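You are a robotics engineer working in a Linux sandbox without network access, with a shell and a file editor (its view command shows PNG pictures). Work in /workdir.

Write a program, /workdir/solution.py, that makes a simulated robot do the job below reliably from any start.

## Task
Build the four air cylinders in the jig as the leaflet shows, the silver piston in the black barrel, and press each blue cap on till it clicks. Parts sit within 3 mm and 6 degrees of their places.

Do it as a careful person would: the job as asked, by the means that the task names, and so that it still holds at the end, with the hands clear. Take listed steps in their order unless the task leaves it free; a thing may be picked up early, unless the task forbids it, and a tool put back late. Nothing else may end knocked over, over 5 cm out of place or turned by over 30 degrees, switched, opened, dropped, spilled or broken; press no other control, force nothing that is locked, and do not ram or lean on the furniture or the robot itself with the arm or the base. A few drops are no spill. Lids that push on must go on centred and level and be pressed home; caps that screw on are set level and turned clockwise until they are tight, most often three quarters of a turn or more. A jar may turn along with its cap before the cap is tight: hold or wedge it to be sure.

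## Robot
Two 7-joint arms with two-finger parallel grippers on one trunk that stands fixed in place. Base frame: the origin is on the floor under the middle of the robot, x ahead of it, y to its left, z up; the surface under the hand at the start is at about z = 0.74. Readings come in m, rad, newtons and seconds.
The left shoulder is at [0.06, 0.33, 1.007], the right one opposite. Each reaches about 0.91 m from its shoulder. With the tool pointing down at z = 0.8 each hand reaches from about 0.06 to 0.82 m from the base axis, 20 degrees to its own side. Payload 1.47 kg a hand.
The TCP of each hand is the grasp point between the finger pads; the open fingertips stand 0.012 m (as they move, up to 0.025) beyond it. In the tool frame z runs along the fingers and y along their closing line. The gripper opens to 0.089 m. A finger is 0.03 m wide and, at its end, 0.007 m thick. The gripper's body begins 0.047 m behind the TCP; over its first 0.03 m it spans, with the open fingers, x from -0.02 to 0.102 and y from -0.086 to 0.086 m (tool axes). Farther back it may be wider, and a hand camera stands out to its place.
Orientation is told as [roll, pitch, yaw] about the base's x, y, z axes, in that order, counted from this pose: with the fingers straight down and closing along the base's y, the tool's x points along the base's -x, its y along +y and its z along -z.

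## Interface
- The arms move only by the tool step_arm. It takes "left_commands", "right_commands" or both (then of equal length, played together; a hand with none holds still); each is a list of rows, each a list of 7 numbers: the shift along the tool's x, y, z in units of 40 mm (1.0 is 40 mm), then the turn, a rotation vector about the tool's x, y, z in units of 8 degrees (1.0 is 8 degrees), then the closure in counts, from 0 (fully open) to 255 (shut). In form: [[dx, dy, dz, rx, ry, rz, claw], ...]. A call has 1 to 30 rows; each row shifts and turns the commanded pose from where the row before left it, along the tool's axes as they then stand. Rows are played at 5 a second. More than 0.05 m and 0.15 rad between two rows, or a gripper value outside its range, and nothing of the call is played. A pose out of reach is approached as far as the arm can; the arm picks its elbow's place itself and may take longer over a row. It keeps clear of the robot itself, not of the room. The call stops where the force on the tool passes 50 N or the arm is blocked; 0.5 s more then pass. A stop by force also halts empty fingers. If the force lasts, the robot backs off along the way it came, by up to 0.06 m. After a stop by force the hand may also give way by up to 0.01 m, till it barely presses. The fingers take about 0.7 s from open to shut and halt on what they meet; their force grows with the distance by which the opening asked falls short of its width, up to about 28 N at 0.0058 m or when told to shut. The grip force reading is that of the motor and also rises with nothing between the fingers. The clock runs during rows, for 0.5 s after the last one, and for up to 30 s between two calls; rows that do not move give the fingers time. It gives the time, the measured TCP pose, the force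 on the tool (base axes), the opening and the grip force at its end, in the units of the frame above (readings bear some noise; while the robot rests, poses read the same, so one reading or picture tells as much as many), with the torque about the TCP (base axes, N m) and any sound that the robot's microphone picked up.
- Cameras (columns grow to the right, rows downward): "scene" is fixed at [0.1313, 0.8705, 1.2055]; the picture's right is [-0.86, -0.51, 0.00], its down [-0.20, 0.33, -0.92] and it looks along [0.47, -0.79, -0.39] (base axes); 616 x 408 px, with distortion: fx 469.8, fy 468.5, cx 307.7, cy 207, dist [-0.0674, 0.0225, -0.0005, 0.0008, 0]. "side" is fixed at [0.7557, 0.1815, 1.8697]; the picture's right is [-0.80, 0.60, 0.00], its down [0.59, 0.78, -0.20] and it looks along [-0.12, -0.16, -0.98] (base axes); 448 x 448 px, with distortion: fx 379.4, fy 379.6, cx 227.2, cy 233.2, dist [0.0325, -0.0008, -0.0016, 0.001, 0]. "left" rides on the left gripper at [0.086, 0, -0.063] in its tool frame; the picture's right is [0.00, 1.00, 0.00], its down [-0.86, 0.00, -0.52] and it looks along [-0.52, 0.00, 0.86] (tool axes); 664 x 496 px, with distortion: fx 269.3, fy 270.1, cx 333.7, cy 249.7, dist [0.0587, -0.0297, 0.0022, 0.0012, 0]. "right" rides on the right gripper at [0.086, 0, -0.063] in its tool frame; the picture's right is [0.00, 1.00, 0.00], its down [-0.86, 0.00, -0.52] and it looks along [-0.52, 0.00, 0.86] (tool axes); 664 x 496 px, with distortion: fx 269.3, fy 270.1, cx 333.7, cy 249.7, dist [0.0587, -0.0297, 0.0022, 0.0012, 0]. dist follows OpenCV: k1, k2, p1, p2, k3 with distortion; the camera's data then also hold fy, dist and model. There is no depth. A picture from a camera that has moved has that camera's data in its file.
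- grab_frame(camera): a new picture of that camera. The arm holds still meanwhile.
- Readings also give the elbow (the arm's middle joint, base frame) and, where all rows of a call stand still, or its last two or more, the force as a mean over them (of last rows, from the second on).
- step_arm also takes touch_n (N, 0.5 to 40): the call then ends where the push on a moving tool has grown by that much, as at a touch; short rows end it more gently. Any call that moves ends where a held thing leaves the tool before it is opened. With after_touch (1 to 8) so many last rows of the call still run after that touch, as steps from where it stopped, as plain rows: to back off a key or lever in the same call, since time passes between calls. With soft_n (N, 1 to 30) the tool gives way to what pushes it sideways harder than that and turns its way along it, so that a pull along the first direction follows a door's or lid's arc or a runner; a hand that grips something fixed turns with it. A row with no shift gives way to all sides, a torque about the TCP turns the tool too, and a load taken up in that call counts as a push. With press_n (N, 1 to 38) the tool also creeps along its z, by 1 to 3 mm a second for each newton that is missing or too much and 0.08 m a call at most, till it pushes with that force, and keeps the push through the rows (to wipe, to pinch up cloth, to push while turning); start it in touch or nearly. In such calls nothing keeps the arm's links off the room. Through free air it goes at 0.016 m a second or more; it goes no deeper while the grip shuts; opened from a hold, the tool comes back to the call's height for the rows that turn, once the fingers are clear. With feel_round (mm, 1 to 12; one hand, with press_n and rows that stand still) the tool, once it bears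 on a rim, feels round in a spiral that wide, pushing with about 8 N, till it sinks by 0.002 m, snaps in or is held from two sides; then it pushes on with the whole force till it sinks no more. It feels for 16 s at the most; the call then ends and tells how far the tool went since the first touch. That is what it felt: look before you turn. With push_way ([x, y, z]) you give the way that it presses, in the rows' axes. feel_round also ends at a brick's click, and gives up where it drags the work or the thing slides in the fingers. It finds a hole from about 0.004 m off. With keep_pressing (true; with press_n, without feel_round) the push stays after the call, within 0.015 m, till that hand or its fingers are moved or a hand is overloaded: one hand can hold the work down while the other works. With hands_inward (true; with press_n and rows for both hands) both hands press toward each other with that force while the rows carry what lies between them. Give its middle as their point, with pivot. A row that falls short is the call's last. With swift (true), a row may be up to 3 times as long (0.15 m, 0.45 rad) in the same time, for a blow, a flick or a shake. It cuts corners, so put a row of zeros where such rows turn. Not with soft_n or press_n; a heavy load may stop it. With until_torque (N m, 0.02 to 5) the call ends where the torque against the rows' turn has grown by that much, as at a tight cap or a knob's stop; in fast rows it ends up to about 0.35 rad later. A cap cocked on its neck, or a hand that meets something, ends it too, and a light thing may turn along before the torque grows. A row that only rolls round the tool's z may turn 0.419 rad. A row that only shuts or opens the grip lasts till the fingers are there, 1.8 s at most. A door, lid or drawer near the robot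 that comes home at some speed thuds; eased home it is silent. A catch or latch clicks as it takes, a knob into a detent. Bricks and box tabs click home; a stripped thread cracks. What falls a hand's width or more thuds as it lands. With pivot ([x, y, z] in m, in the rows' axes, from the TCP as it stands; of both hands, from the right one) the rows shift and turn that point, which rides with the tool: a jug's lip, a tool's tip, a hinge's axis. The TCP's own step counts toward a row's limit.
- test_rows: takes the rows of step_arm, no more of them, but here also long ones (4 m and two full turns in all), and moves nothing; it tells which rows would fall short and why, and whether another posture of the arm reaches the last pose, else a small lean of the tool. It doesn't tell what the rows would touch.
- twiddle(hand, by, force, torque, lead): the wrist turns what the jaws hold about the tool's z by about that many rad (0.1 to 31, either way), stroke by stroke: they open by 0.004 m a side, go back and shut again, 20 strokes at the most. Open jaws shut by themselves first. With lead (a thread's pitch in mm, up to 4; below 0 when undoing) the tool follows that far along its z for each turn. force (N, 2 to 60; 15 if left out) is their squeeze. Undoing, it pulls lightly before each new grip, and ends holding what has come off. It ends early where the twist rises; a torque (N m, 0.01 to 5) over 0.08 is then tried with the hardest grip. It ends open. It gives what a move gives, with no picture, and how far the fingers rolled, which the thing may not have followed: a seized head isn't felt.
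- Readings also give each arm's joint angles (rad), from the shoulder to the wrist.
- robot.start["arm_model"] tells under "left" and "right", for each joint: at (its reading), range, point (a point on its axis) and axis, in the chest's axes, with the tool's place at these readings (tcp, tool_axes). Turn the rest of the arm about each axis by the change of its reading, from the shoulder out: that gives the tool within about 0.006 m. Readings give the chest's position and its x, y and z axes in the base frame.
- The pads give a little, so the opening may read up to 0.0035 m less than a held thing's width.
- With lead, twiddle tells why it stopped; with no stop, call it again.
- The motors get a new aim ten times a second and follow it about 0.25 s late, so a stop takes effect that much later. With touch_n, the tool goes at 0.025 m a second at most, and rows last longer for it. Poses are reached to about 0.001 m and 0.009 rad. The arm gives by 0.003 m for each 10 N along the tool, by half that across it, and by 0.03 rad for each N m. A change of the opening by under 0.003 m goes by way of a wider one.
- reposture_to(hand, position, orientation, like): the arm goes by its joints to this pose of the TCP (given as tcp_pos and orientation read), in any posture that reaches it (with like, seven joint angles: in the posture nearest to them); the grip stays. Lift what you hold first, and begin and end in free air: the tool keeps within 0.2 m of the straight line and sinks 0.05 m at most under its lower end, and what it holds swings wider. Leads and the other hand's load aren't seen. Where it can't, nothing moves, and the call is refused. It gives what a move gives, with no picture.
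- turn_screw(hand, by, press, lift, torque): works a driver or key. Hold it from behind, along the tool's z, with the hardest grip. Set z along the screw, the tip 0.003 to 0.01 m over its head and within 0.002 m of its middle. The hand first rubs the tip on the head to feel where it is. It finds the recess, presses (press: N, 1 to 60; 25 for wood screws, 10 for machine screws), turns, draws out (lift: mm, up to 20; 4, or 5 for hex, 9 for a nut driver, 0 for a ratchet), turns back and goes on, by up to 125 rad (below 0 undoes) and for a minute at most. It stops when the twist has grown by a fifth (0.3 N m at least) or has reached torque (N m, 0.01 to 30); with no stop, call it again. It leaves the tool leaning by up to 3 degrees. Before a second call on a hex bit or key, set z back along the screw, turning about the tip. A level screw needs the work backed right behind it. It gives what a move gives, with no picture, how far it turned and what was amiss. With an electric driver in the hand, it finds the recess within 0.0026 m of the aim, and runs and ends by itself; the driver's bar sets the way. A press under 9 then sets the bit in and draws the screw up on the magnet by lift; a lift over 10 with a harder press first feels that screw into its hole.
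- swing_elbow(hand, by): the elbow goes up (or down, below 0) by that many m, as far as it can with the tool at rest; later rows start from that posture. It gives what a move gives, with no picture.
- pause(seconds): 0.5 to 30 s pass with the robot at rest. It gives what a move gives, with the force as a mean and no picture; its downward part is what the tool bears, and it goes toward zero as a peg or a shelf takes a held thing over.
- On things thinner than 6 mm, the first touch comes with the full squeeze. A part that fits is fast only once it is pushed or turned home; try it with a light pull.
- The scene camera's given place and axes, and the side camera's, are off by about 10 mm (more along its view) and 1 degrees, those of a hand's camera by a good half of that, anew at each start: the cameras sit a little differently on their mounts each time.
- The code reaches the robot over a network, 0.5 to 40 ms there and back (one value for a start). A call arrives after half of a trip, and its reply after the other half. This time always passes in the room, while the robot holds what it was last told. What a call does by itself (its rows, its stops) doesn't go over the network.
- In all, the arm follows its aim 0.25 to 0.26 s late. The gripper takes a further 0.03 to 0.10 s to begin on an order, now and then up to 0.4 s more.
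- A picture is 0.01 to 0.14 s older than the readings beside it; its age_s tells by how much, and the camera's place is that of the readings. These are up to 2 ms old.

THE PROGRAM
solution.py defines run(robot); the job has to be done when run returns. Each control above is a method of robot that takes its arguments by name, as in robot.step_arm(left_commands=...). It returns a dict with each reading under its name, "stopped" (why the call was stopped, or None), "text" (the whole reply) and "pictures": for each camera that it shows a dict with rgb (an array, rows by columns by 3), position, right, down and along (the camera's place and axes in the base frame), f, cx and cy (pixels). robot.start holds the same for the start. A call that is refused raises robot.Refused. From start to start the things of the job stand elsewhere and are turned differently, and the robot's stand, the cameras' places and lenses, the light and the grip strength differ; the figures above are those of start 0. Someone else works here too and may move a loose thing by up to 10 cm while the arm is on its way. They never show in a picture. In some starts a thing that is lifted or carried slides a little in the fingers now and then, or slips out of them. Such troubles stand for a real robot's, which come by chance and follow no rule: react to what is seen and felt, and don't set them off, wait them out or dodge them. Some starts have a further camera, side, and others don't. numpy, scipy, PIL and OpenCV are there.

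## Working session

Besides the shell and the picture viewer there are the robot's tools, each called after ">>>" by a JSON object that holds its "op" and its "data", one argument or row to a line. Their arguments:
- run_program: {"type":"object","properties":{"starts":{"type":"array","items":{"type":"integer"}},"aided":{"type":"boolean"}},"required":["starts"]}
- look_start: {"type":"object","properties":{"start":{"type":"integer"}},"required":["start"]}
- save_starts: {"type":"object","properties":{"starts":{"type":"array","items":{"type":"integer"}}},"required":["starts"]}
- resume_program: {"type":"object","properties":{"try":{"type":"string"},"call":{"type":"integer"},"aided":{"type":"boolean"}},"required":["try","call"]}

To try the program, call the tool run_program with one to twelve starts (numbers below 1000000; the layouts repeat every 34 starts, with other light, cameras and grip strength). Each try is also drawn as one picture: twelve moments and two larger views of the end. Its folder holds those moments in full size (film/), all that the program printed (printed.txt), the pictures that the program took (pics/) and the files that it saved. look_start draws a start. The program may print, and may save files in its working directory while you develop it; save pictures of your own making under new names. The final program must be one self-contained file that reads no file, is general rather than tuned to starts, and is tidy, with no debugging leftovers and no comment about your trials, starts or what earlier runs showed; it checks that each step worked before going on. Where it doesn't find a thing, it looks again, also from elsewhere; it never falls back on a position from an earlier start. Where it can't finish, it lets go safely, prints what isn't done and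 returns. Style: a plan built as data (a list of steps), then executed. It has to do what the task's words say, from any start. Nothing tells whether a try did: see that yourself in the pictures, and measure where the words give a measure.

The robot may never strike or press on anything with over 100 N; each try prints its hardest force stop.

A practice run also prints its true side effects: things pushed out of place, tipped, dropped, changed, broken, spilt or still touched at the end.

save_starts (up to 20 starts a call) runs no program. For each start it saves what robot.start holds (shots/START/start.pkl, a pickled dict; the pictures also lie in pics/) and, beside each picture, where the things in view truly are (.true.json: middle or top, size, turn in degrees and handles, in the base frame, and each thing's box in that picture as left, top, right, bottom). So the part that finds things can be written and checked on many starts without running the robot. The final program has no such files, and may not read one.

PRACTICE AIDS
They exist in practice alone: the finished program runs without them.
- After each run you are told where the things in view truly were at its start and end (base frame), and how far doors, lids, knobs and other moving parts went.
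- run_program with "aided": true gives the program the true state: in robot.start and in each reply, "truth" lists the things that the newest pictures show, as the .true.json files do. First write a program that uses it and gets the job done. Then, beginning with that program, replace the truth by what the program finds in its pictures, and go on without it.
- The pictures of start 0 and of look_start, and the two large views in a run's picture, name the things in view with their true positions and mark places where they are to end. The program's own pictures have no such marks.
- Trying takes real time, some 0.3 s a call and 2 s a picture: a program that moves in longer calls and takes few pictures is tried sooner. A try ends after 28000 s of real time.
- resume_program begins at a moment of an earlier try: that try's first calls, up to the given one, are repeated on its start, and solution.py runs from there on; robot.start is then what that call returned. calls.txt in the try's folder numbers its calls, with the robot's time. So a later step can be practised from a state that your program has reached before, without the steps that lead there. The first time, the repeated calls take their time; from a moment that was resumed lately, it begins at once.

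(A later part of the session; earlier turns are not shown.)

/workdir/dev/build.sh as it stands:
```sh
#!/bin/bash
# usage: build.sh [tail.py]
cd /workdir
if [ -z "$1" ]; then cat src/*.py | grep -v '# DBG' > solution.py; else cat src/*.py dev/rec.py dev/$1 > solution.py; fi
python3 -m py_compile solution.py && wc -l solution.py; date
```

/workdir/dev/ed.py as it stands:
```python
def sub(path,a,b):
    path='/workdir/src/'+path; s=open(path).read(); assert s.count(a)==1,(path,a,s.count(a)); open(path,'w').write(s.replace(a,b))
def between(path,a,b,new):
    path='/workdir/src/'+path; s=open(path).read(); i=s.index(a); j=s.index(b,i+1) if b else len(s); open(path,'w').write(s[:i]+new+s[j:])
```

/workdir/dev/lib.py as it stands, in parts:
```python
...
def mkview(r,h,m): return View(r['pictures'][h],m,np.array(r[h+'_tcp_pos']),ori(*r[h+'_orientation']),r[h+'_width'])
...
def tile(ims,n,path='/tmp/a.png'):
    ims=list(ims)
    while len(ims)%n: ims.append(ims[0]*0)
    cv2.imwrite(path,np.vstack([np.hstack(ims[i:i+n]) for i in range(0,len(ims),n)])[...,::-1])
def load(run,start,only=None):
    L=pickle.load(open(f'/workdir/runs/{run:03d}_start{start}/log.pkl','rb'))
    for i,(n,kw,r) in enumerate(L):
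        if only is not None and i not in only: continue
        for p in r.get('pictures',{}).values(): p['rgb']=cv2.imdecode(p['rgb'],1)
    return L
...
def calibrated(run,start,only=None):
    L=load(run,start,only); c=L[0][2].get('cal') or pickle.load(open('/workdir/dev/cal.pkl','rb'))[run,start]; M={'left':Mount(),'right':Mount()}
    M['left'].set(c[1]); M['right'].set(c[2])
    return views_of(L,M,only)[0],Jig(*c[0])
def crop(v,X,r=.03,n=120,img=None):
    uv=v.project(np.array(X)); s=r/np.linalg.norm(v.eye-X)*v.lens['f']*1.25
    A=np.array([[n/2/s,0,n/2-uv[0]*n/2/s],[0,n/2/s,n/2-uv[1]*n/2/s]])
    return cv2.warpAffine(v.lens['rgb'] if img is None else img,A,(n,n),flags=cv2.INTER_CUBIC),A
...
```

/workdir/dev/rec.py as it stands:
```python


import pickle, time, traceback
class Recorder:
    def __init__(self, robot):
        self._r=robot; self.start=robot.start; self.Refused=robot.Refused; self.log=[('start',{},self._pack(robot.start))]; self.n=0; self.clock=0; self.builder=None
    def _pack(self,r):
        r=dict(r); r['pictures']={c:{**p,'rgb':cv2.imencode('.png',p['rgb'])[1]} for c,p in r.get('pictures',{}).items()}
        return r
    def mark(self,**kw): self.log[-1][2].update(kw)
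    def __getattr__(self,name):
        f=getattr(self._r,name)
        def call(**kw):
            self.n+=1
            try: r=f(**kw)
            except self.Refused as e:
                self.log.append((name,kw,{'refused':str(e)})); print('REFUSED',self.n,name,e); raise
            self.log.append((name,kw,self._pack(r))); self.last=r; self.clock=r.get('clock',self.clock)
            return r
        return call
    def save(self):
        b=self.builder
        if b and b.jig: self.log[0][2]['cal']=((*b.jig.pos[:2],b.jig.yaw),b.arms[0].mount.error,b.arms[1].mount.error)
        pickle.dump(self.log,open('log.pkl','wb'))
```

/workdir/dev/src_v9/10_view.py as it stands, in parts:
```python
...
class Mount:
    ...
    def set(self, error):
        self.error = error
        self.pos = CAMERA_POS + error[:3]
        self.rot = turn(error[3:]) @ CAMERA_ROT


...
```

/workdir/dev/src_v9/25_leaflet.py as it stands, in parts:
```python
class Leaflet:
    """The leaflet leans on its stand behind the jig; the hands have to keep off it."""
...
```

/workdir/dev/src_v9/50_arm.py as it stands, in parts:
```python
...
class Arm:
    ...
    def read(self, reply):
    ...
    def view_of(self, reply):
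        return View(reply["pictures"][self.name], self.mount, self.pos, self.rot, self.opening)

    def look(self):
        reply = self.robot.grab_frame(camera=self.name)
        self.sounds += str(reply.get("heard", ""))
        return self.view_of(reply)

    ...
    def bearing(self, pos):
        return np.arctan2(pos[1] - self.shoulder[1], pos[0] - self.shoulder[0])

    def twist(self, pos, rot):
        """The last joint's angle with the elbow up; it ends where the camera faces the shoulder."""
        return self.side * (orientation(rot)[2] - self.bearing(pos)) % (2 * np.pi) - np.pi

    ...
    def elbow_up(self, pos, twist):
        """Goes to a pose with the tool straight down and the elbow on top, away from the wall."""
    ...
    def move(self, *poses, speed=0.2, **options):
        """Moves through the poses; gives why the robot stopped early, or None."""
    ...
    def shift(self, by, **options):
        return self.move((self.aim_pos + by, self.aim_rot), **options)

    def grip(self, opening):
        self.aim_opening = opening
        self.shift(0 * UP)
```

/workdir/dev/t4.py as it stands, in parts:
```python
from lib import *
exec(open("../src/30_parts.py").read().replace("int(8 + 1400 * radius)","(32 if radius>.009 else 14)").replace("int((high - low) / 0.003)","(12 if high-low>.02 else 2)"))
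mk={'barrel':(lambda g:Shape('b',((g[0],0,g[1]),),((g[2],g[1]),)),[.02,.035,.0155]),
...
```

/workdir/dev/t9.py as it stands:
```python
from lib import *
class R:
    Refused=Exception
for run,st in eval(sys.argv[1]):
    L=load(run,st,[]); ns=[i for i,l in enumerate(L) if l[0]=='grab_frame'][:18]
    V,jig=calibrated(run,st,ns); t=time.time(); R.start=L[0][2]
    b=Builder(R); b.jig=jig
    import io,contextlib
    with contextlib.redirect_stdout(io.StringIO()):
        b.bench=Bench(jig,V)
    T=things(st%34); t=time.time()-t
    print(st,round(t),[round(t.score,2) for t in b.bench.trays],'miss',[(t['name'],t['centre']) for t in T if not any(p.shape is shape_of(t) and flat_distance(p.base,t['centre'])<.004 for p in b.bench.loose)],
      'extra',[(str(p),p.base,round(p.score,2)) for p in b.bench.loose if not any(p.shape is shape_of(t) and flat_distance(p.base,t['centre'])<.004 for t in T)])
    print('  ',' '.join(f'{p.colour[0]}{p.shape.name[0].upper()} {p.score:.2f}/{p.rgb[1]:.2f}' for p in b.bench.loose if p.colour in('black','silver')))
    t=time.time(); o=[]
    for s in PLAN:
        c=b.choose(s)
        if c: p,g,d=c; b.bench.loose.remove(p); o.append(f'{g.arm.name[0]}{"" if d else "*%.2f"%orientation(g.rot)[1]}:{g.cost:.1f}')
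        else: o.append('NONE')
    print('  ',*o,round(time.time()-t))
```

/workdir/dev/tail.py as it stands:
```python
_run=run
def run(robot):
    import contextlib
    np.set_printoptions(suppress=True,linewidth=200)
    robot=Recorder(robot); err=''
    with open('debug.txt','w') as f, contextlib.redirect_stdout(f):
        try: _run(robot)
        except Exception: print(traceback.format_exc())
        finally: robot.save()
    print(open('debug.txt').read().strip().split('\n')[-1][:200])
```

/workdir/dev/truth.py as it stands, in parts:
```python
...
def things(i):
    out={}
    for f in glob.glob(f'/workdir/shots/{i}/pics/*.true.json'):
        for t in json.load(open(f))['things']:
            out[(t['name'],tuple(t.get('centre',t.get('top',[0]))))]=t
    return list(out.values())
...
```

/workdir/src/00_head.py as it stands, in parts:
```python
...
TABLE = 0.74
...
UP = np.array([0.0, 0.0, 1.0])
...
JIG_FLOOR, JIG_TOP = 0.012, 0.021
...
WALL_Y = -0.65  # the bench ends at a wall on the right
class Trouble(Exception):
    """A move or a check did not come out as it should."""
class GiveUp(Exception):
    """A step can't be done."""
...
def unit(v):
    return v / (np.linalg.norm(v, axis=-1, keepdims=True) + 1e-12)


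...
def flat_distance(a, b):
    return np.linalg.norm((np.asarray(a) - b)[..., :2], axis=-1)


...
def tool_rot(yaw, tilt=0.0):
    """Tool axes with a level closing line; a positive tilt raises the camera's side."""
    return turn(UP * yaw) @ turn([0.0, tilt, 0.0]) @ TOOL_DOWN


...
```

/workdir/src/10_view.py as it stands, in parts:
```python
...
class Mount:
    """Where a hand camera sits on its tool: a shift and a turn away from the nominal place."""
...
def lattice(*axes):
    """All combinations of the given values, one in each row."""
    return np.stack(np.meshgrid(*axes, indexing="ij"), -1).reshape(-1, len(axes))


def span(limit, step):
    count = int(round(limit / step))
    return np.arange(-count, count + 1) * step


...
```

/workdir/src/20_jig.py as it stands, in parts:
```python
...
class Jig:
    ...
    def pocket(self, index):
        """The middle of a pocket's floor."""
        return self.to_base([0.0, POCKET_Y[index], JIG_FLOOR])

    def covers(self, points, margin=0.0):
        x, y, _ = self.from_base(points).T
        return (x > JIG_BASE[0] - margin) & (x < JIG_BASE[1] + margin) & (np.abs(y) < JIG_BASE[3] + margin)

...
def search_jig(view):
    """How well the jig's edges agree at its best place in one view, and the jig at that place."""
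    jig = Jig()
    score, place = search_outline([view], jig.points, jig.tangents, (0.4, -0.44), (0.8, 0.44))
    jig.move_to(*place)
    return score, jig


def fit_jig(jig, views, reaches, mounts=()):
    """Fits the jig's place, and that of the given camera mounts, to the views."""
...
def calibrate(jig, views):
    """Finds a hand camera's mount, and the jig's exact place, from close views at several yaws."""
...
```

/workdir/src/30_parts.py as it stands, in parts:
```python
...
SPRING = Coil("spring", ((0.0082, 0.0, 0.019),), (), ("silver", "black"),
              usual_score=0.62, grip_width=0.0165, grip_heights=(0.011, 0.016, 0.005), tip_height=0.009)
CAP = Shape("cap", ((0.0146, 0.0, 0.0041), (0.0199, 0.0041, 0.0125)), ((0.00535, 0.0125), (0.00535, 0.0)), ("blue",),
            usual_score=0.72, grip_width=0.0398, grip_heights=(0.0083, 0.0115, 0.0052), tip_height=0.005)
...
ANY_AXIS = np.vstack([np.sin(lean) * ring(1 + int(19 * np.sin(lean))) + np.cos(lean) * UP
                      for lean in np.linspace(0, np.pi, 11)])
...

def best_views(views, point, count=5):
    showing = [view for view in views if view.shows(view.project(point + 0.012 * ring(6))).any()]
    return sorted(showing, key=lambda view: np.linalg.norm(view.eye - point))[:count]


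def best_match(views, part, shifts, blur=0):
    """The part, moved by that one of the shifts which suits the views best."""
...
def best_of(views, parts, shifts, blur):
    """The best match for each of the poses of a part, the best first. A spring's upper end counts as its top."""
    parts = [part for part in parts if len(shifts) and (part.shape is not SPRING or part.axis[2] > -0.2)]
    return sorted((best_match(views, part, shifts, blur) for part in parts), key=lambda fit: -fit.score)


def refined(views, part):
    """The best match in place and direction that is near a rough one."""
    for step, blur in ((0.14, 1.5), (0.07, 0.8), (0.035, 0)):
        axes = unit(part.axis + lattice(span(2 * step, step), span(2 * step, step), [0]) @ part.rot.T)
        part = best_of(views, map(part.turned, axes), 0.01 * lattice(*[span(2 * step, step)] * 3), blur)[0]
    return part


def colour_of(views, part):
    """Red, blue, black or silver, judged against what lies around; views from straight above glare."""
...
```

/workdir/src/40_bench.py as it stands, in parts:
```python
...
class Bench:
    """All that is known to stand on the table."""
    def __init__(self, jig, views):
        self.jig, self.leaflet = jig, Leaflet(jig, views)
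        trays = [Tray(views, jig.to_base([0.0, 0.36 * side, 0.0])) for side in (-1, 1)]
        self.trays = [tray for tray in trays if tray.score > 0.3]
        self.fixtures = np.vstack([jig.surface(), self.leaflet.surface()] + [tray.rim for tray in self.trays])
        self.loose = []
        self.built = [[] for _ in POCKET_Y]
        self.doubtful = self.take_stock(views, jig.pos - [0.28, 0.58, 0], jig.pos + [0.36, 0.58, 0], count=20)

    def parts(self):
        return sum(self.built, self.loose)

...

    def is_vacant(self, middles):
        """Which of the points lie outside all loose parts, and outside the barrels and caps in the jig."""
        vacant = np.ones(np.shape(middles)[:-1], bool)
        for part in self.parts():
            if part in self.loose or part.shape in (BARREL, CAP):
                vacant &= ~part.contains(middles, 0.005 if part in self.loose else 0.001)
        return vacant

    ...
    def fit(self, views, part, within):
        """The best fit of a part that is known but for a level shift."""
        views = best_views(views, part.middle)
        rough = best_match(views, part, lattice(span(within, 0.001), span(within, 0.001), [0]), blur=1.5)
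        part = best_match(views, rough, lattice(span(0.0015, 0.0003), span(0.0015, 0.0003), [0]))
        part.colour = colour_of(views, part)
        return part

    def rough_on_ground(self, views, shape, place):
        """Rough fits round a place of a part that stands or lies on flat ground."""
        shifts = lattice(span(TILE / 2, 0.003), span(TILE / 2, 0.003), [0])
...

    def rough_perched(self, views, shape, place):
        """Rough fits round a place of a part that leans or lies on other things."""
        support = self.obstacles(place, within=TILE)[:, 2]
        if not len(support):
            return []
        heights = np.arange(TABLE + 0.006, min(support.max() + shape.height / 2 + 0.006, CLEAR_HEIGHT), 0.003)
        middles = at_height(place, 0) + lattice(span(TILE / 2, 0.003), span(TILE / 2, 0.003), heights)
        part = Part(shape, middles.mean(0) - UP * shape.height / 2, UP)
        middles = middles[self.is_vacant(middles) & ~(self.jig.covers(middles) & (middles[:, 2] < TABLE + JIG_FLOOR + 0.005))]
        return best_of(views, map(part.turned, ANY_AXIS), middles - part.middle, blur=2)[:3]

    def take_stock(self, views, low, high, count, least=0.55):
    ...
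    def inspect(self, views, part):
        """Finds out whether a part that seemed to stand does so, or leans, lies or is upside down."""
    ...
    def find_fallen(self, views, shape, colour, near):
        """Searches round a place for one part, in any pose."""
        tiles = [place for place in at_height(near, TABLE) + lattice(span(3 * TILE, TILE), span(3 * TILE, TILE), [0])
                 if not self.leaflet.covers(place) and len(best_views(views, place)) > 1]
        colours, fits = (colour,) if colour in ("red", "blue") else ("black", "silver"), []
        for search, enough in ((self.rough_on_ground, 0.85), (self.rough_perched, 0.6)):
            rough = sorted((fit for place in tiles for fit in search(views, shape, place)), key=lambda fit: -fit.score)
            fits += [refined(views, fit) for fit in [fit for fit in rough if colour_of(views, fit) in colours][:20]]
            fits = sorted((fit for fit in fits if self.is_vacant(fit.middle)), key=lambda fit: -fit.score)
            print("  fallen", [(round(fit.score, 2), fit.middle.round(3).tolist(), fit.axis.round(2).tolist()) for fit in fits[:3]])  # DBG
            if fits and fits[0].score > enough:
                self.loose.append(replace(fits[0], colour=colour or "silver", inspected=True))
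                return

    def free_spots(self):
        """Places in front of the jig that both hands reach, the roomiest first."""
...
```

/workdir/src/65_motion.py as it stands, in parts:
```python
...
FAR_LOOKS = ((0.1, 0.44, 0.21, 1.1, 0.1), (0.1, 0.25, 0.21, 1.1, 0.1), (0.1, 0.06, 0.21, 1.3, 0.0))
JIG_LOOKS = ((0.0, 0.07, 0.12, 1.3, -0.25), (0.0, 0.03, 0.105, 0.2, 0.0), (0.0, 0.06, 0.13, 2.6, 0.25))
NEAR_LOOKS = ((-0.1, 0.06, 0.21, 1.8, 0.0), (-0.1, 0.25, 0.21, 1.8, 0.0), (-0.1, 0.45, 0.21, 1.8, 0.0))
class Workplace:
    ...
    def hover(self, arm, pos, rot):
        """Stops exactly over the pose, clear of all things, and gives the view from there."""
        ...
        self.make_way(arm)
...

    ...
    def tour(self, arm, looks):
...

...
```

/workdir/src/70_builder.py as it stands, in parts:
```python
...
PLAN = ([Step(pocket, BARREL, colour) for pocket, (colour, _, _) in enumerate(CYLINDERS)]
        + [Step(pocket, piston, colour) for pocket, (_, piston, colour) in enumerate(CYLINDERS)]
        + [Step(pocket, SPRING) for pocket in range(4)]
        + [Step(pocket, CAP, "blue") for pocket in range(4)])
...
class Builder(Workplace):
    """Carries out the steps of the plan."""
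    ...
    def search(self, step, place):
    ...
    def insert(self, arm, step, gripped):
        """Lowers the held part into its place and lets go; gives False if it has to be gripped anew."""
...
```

```bash
cd /workdir/dev; sed -i '35d' ../src/70_builder.py; time python3 t9.py "[(9,2),(8,31),(9,21)]"; cat > t19.py <<'EOF'
from lib import *
J=pickle.load(open('jigs.pkl','rb')); o=[]
for i in range(34):
    s=pickle.load(open(f'/workdir/shots/{i}/start.pkl','rb'))
    r=[search_jig(mkview(s,h,Mount())) for h in('left','right')]
    o.append(' '.join(f'{sc:.2f}{"" if flat_distance(j.pos,np.array(J[i]))<.035 else "X"}' for sc,j in r))
print(' | '.join(o))
EOF
python3 t19.py
```

```text
2 7 [0.55, 0.52] miss [] extra []
   bB 1.10/0.23 bP 1.06/0.31 bP 1.03/0.21 bP 1.00/0.21 sP 0.95/0.91 sB 0.86/0.93 sS 1.15/0.84 sS 1.00/0.82 sS 0.74/1.25 sS 0.72/1.04
   l:0.4 r:0.4 r*0.25:1.4 r:0.4 l:0.4 r:0.4 r:0.7 l*0.00:0.4 r:0.4 r:0.4 l*0.88:3.9 r*0.13:5.0 r:0.4 r:0.4 r:0.5 l*0.00:0.4 12
31 7 [0.49, 0.54] miss [('return spring', [0.77, -0.386, 0.754])] extra []
   sP 1.17/0.82 bP 1.12/0.23 bP 1.04/0.29 sB 1.02/0.85 bP 0.98/0.26 bB 0.73/0.34 sS 0.76/0.76 sS 0.65/0.94 sS 0.56/0.96
   l:0.4 r:0.4 l:1.4 r:0.9 l:0.4 r:0.4 r:0.4 l*0.50:2.5 r*0.00:0.4 l*0.38:2.0 r*0.25:1.5 NONE l:0.4 r:0.4 l:2.1 r*0.50:3.0 5
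21 7 [0.51, 0.51] miss [('end cap', [0.585, 0.313, 0.749])] extra []
   bP 1.09/0.26 bP 1.08/0.23 bB 1.07/0.18 bP 1.03/0.31 sP 0.99/0.88 sB 0.82/0.91 sS 1.33/1.00 sS 1.27/0.78 sS 0.97/1.15 sS 0.87/0.63
   l:0.4 r*0.13:1.0 l:0.4 r*0.62:3.3 l:0.4 l:0.4 l:0.4 r*0.25:1.5 l:0.4 l:0.6 r:0.4 l:0.4 l:0.4 r*0.00:0.6 l*0.75:3.4 NONE 4
0.49 0.44 | 0.42 0.44 | 0.38 0.39 | 0.41 0.42 | 0.47 0.43 | 0.45 0.47 | 0.42 0.43 | 0.39 0.49 | 0.18 0.49 | 0.43 0.44 | 0.39 0.41 | 0.48 0.40 | 0.49 0.43 | 0.43 0.49 | 0.41 0.45 | 0.44 0.51 | 0.52 0.30 | 0.43 0.36 | 0.45 0.48 | 0.43 0.47 | 0.16X 0.43 | 0.47 0.41 | 0.38 0.44 | 0.47 0.44 | 0.47 0.44 | 0.43 0.41 | 0.43 0.35 | 0.25 0.47 | 0.47 0.33 | 0.44 0.49 | 0.48 0.45 | 0.46 0.38 | 0.50 0.44 | 0.50 0.44
real	0m44.321s
user	0m43.725s
sys	0m1.439s
```

```bash
cd /workdir/dev; cat > /tmp/e.py <<'EOF'
import sys; sys.path.insert(0,'/workdir/dev')
from ed import *
between('65_motion.py','    def survey','    def look_around','''    def find_jig(self):
        """Finds the jig roughly; if the first pictures don't show it, the hands look again from elsewhere."""
        views = [arm.view_of(self.robot.start) for arm in self.arms]
        for across in (0.3, 0.18, None):
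            score, self.jig = max(map(search_jig, views), key=lambda found: found[0])
            if score > 0.25:
                return
            if across is None:
                raise GiveUp("the jig can't be found")
            for arm in self.arms:
                arm.move((np.array([0.45, across * arm.side, 1.0]), tool_rot(0.6 * arm.side)))
            views = [arm.look() for arm in self.arms]

    def calibration_views(self, arm):
        """Calibrates the hand's camera on the jig; gives the views of the jig."""
        for higher in (0.0, 0.02, 0.04):
            views = self.tour(arm, np.add(JIG_LOOKS, [0, 0, higher, 0, 0]))
            if higher:
                arm.mount.set(np.zeros(6))
                self.jig = max(map(search_jig, views), key=lambda found: found[0])[1]
            share = calibrate(self.jig, views)
            print("calibrated", arm.name, round(share, 2))  # DBG
            if share > 0.7:
                return views
        raise GiveUp(f"the {arm.name} camera can't be calibrated")

    def survey(self):
        """Finds the jig, calibrates both hand cameras on it, and maps the bench."""
        self.find_jig()
        left, right = self.arms
        right.rest[1] = max(right.rest[1], self.jig.pos[1] + WALL_Y + 0.18)
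        left.overreach = -right.rest[1] - 0.25
        for arm in (right, left):
            arm.elbow_up(arm.rest, arm.twist(arm.rest, arm.usual_rot))
        views = []
        for arm in (right, left):
            views += self.tour(arm, FAR_LOOKS) + self.calibration_views(arm) + self.tour(arm, NEAR_LOOKS)
        close = [view for view in views if flat_distance(view.tool_pos, self.jig.pos) < 0.2]
        fit_jig(self.jig, close, (3, 2, 1.5, 1.5), [arm.mount for arm in self.arms])
        print("jig", self.jig.pos.round(4), 1)  # DBG
        self.bench = Bench(self.jig, views)

''')
between('50_arm.py','    def move','    def shift','''    def move(self, *poses, speed=0.2, **options):
        """Moves through the poses; gives why the robot stopped early, or None."""
        rows, reached = self.rows(poses, speed)
        for first in range(0, len(rows), 30):
            try:
                reply = self.read(self.robot.step_arm(**{self.name + "_commands": rows[first:first + 30]}, **options))
            except self.robot.Refused as refusal:
                return str(refusal)
            start, stopped = self.aim_pos, reply["stopped"]
            self.aim_pos, self.aim_rot = reached[first:first + 30][-1]
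            if stopped and "row's line" in stopped:
                way = unit(self.aim_pos - start)
                self.aim_pos = start + way * ((self.pos - start) @ way)
                return stopped
            if stopped or np.linalg.norm(self.pos - self.aim_pos) > 0.012:
                self.aim_pos, self.aim_rot = self.pos, self.rot
                return stopped or "the hand fell short"
        return None

''')
EOF
python3 /tmp/e.py; cat > tail_drop.py <<'EOF'
_ins=Builder.insert; _done=set(); _plan={}
def _insert(self,arm,step,gripped):
    if not _plan:
        rng=_plan['rng']=np.random.default_rng(int(self.robot.start['pictures']['left']['rgb'].sum()))
        for k in range(4):
            _plan[4*k+rng.integers(4)]=rng.choice(['jig','topple'])
    k=PLAN.index(step); rng=_plan['rng']
    if k in _plan and k not in _done:
        _done.add(k); fl=self.jig.pocket(step.pocket)
        if _plan[k]=='jig':
            off=np.array([rng.uniform(-.06,.03),rng.uniform(-.003,.003),0]); self.hover(arm,fl+off,arm.usual_rot)
        else:
            off=self.bench.free_spots()[8]; self.hover(arm,off,tool_rot(arm.bearing(off)+np.pi+rng.uniform(-.6,.6),1.1))
        arm.grip(0.07); arm.shift(0*UP); arm.grip(0.0)
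        print('INJECT',_plan[k],off.round(3),self.robot.n)
        raise Trouble('dropped')
    return _ins(self,arm,step,gripped)
Builder.insert=_insert
EOF
cat tail.py >> tail_drop.py; python3 - <<'EOF'
import sys; sys.path.insert(0,'/workdir/dev')
from lib import *
print(tool_rot(np.pi,1.1))
EOF
cat > t20.py <<'EOF'
from lib import *
import io,contextlib
def bench_of(run,st):
    L=load(run,st,[]); ns=[i for i,l in enumerate(L) if l[0]=='grab_frame'][:18]
    V,jig=calibrated(run,st,ns)
    with contextlib.redirect_stdout(io.StringIO()): return Bench(jig,V),V
if __name__=='__main__':
    b,V=bench_of(9,21); print([(str(p),p.base,round(p.score,2)) for p in b.doubtful][:8])
    p=[p for p in b.doubtful if p.shape is CAP][0]; b.loose.append(p); t=time.time(); b.inspect(best_views(V,p.middle,3),p); print(time.time()-t)
    b,V=bench_of(7,1); V,_=calibrated(7,1,[268,283,290]); p=np.array([.664,-.126,.748]); b.loose=[]
    t=time.time(); b.find_fallen(V,SPRING,'',p+.01); print(time.time()-t)
    b,V=bench_of(9,18); V,_=calibrated(9,18,[233,237,241])
    for p in list(b.loose):
        if flat_distance(p.base,[.515,.253,0])<.14: b.inspect(V,p)
EOF
python3 t20.py
```

```text
[[ 0.4536 -0.      0.8912]
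 [-0.     -1.     -0.    ]
 [ 0.8912  0.     -0.4536]]
[('blue cap', array([0.5857, 0.3136, 0.74  ]), 0.54), ('silver piston', array([ 0.6461, -0.2186,  0.744 ]), 0.44), ('silver piston', array([0.4356, 0.4454, 0.74  ]), 0.34), ('silver spring', array([0.511 , 0.5643, 0.744 ]), 0.38)]
  inspect blue cap 0.59 0.98 [0.5853 0.3127 0.749 ] [0.19 0.09 0.98]
  inspect blue cap 0.59 0.52 [0.5853 0.3131 0.7498] [-0.05  0.11 -0.99]
  inspect blue cap 0.59 0.33 [0.5851 0.3095 0.7554] [0.18 0.98 0.03]
  inspect blue cap 0.59 0.98 [0.5853 0.3129 0.749 ] [0.19 0.09 0.98]
  inspect blue cap 0.59 0.57 [0.606  0.3321 0.7529] [ 0.02 -0.57 -0.82]
  inspect blue cap 0.59 0.54 [0.6109 0.3263 0.7573] [0.02 0.57 0.82]
1.5011115074157715
  fallen [(1.05, [0.523, -0.256, 0.745], [0.16, 0.91, 0.39]), (0.98, [0.524, -0.258, 0.747], [0.09, 1.0, 0.04]), (0.98, [0.524, -0.256, 0.748], [-0.11, -0.99, -0.07])]
12.21735668182373
  inspect black barrel 0.1 0.24 [0.6109 0.3483 0.7614] [ 0.76  0.47 -0.45]
  inspect black barrel 0.1 0.23 [0.6079 0.3452 0.7642] [ 0.82  0.41 -0.4 ]
  inspect black barrel 0.1 0.17 [0.6048 0.3373 0.766 ] [-0.98  0.07 -0.17]
  inspect black piston 0.0 0.33 [0.535  0.3038 0.7574] [ 0.96  0.06 -0.26]
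  inspect black piston 0.0 0.32 [0.5353 0.314  0.7585] [ 0.97  0.04 -0.25]
  inspect black piston 0.0 0.32 [0.535  0.3021 0.7588] [ 0.96  0.11 -0.25]
  inspect black piston 0.0 0.33 [0.5378 0.3338 0.788 ] [ 0.97  0.12 -0.2 ]
  inspect black piston 0.0 0.36 [0.5374 0.3093 0.782 ] [ 0.96  0.05 -0.27]
  inspect black piston 0.0 0.34 [0.5353 0.3165 0.7631] [ 0.97  0.05 -0.24]
  inspect silver spring 0.0 0.02 [0.4813 0.2063 0.7458] [-0.92 -0.34 -0.17]
  inspect silver spring 0.0 0.02 [0.482  0.207  0.7475] [0.88 0.4  0.27]
  inspect silver spring 0.0 0.02 [0.4813 0.2063 0.7458] [-0.93 -0.33 -0.17]
  inspect silver spring 0.0 0.15 [0.4896 0.189  0.7701] [0.94 0.05 0.34]
  inspect silver spring 0.0 0.13 [0.49   0.1812 0.7719] [-0.28  0.59  0.76]
  inspect silver spring 0.0 0.14 [0.4896 0.1791 0.7701] [ 0.94 -0.02  0.34]
  inspect silver spring 1.1 1.14 [0.5137 0.2523 0.7535] [0.09 0.04 1.  ]
  inspect silver spring 1.1 0.82 [0.5134 0.2533 0.7543] [ 0.02 -1.    0.07]
  inspect silver spring 1.1 0.82 [0.5134 0.2533 0.7543] [-0.02  1.   -0.07]
  inspect silver spring 1.1 1.14 [0.5137 0.2523 0.7537] [0.09 0.04 1.  ]
  inspect silver spring 1.1 1.14 [0.5137 0.2524 0.7534] [0.1  0.06 0.99]
  inspect silver spring 1.1 1.14 [0.5134 0.2528 0.7534] [0.15 0.   0.99]
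```

```bash
cd /workdir/dev; ./build.sh tail.py; cat > t21.py <<'EOF'
from t20 import *
print([(t['name'],t['centre']) for t in things(1) if flat_distance(t['centre'],np.array([.6,-.2,0]))<.2])
b,V=bench_of(7,1); print(b.jig.pos); V,_=calibrated(7,1,[268,283,290]); b.loose=[]
ims=[]
for p in ([.523,-.256,.745],[.664,-.126,.748]):
    p=np.array(p); ims+=[crop(v,p,.025,190)[0] for v in V]
    for f in b.rough_on_ground(V,SPRING,p):
        g=refined(V,f); print(round(f.score,2),round(g.score,2),g.middle,g.axis,colour_of(V,f),[round(best_match([v],g,np.zeros((1,3))).score,2) for v in V])
tile(ims,6)
EOF
python3 t21.py
```

```text
1546 solution.py
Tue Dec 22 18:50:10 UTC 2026
[('piston rod', [0.647, -0.325, 0.764]), ('return spring', [0.631, -0.23, 0.75]), ('piston rod', [0.457, -0.147, 0.764]), ('return spring', [0.639, -0.025, 0.75]), ('end cap', [0.668, -0.157, 0.746]), ('end cap', [0.691, -0.234, 0.746]), ('end cap', [0.67, -0.088, 0.746])]
[ 0.5679 -0.1497  0.74  ]
0.95 1.03 [ 0.523  -0.2585  0.7443] [0.1559 0.9164 0.3687] silver [0.97, 0.0, 1.1]
0.95 1.0 [ 0.5227 -0.2609  0.7447] [-0.1286 -0.9765 -0.1732] silver [0.9, 0.0, 1.1]
0.85 1.06 [ 0.5227 -0.2597  0.7437] [0.1649 0.9053 0.3914] silver [1.01, 0.0, 1.11]
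0.96 0.97 [ 0.664  -0.126   0.7496] [-0.9217  0.3818  0.0692] silver [1.05, 1.05, 0.74]
0.95 0.98 [ 0.664  -0.126   0.7489] [ 0.9478 -0.317   0.0347] silver [1.01, 1.06, 0.77]
0.93 0.98 [ 0.664  -0.126   0.7489] [-0.9443  0.3277  0.0291] silver [1.01, 1.06, 0.78]
```

View /tmp/a.png

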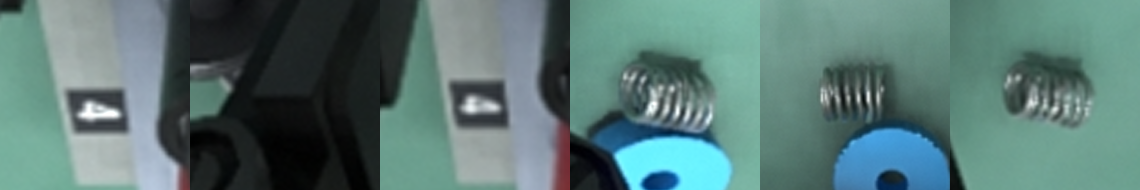

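```bash
cd /workdir/dev; cat > /tmp/e.py <<'EOF'
import sys; sys.path.insert(0,'/workdir/dev')
from ed import *
sub('40_bench.py','''        self.jig, self.leaflet = jig, Leaflet(jig, views)''','''        self.jig, self.leaflet = jig, Leaflet(jig, views)
        self.empty_jig_views = best_views(views, jig.pos, 10)''')
between('40_bench.py','    def is_vacant','        for part in self.parts():','''    def is_vacant(self, middles):
        """Which of the points lie outside the jig's base, its barrels and caps, and all loose parts."""
        vacant = ~self.jig.covers(middles) | (middles[..., 2] > TABLE + JIG_FLOOR + 0.005)
''')
sub('40_bench.py','''        middles = middles[self.is_vacant(middles) & ~(self.jig.covers(middles) & (middles[:, 2] < TABLE + JIG_FLOOR + 0.005))]
        return best_of(views, map(part.turned, ANY_AXIS), middles - part.middle, blur=2)[:3]
''','''        return best_of(views, map(part.turned, ANY_AXIS), middles[self.is_vacant(middles)] - part.middle, blur=2)[:3]

    def discounted(self, fit):
        """The fit with a lower score where the empty jig looked like that part too."""
        if not self.jig.covers(fit.middle, 0.025):
            return fit
        before = best_match(best_views(self.empty_jig_views, fit.middle, 3), fit, lattice(*[span(0.003, 0.003)] * 3))
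        return replace(fit, score=fit.score - max(before.score - 0.25, 0))
''')
between('40_bench.py','''            rough = sorted((fit for place in tiles''','''            print("  fallen"''','''            rough = ranked(self.discounted(fit) for place in tiles for fit in search(views, shape, place)
                           if colour_of(views, fit) in colours)
            fits += [self.discounted(refined(views, fit)) for fit in rough[:20]]
            fits = ranked(fit for fit in fits if self.is_vacant(fit.middle))
''')
sub('30_parts.py','''    return sorted((best_match(views, part, shifts, blur) for part in parts), key=lambda fit: -fit.score)''','''    return ranked(best_match(views, part, shifts, blur) for part in parts)''')
sub('30_parts.py','''def best_views''','''def ranked(parts):
    return sorted(parts, key=lambda part: -part.score)


def best_views''')
EOF
python3 /tmp/e.py; python3 t20.py | grep -A1 fallen; ./build.sh tail_drop.py
```

```text
  fallen [(0.98, [0.664, -0.126, 0.749], [0.94, -0.33, 0.04]), (0.98, [0.664, -0.126, 0.749], [-0.94, 0.33, -0.04]), (0.97, [0.664, -0.126, 0.75], [-0.92, 0.38, 0.07])]
11.63655710220337
1576 solution.py
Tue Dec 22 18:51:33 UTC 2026
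```

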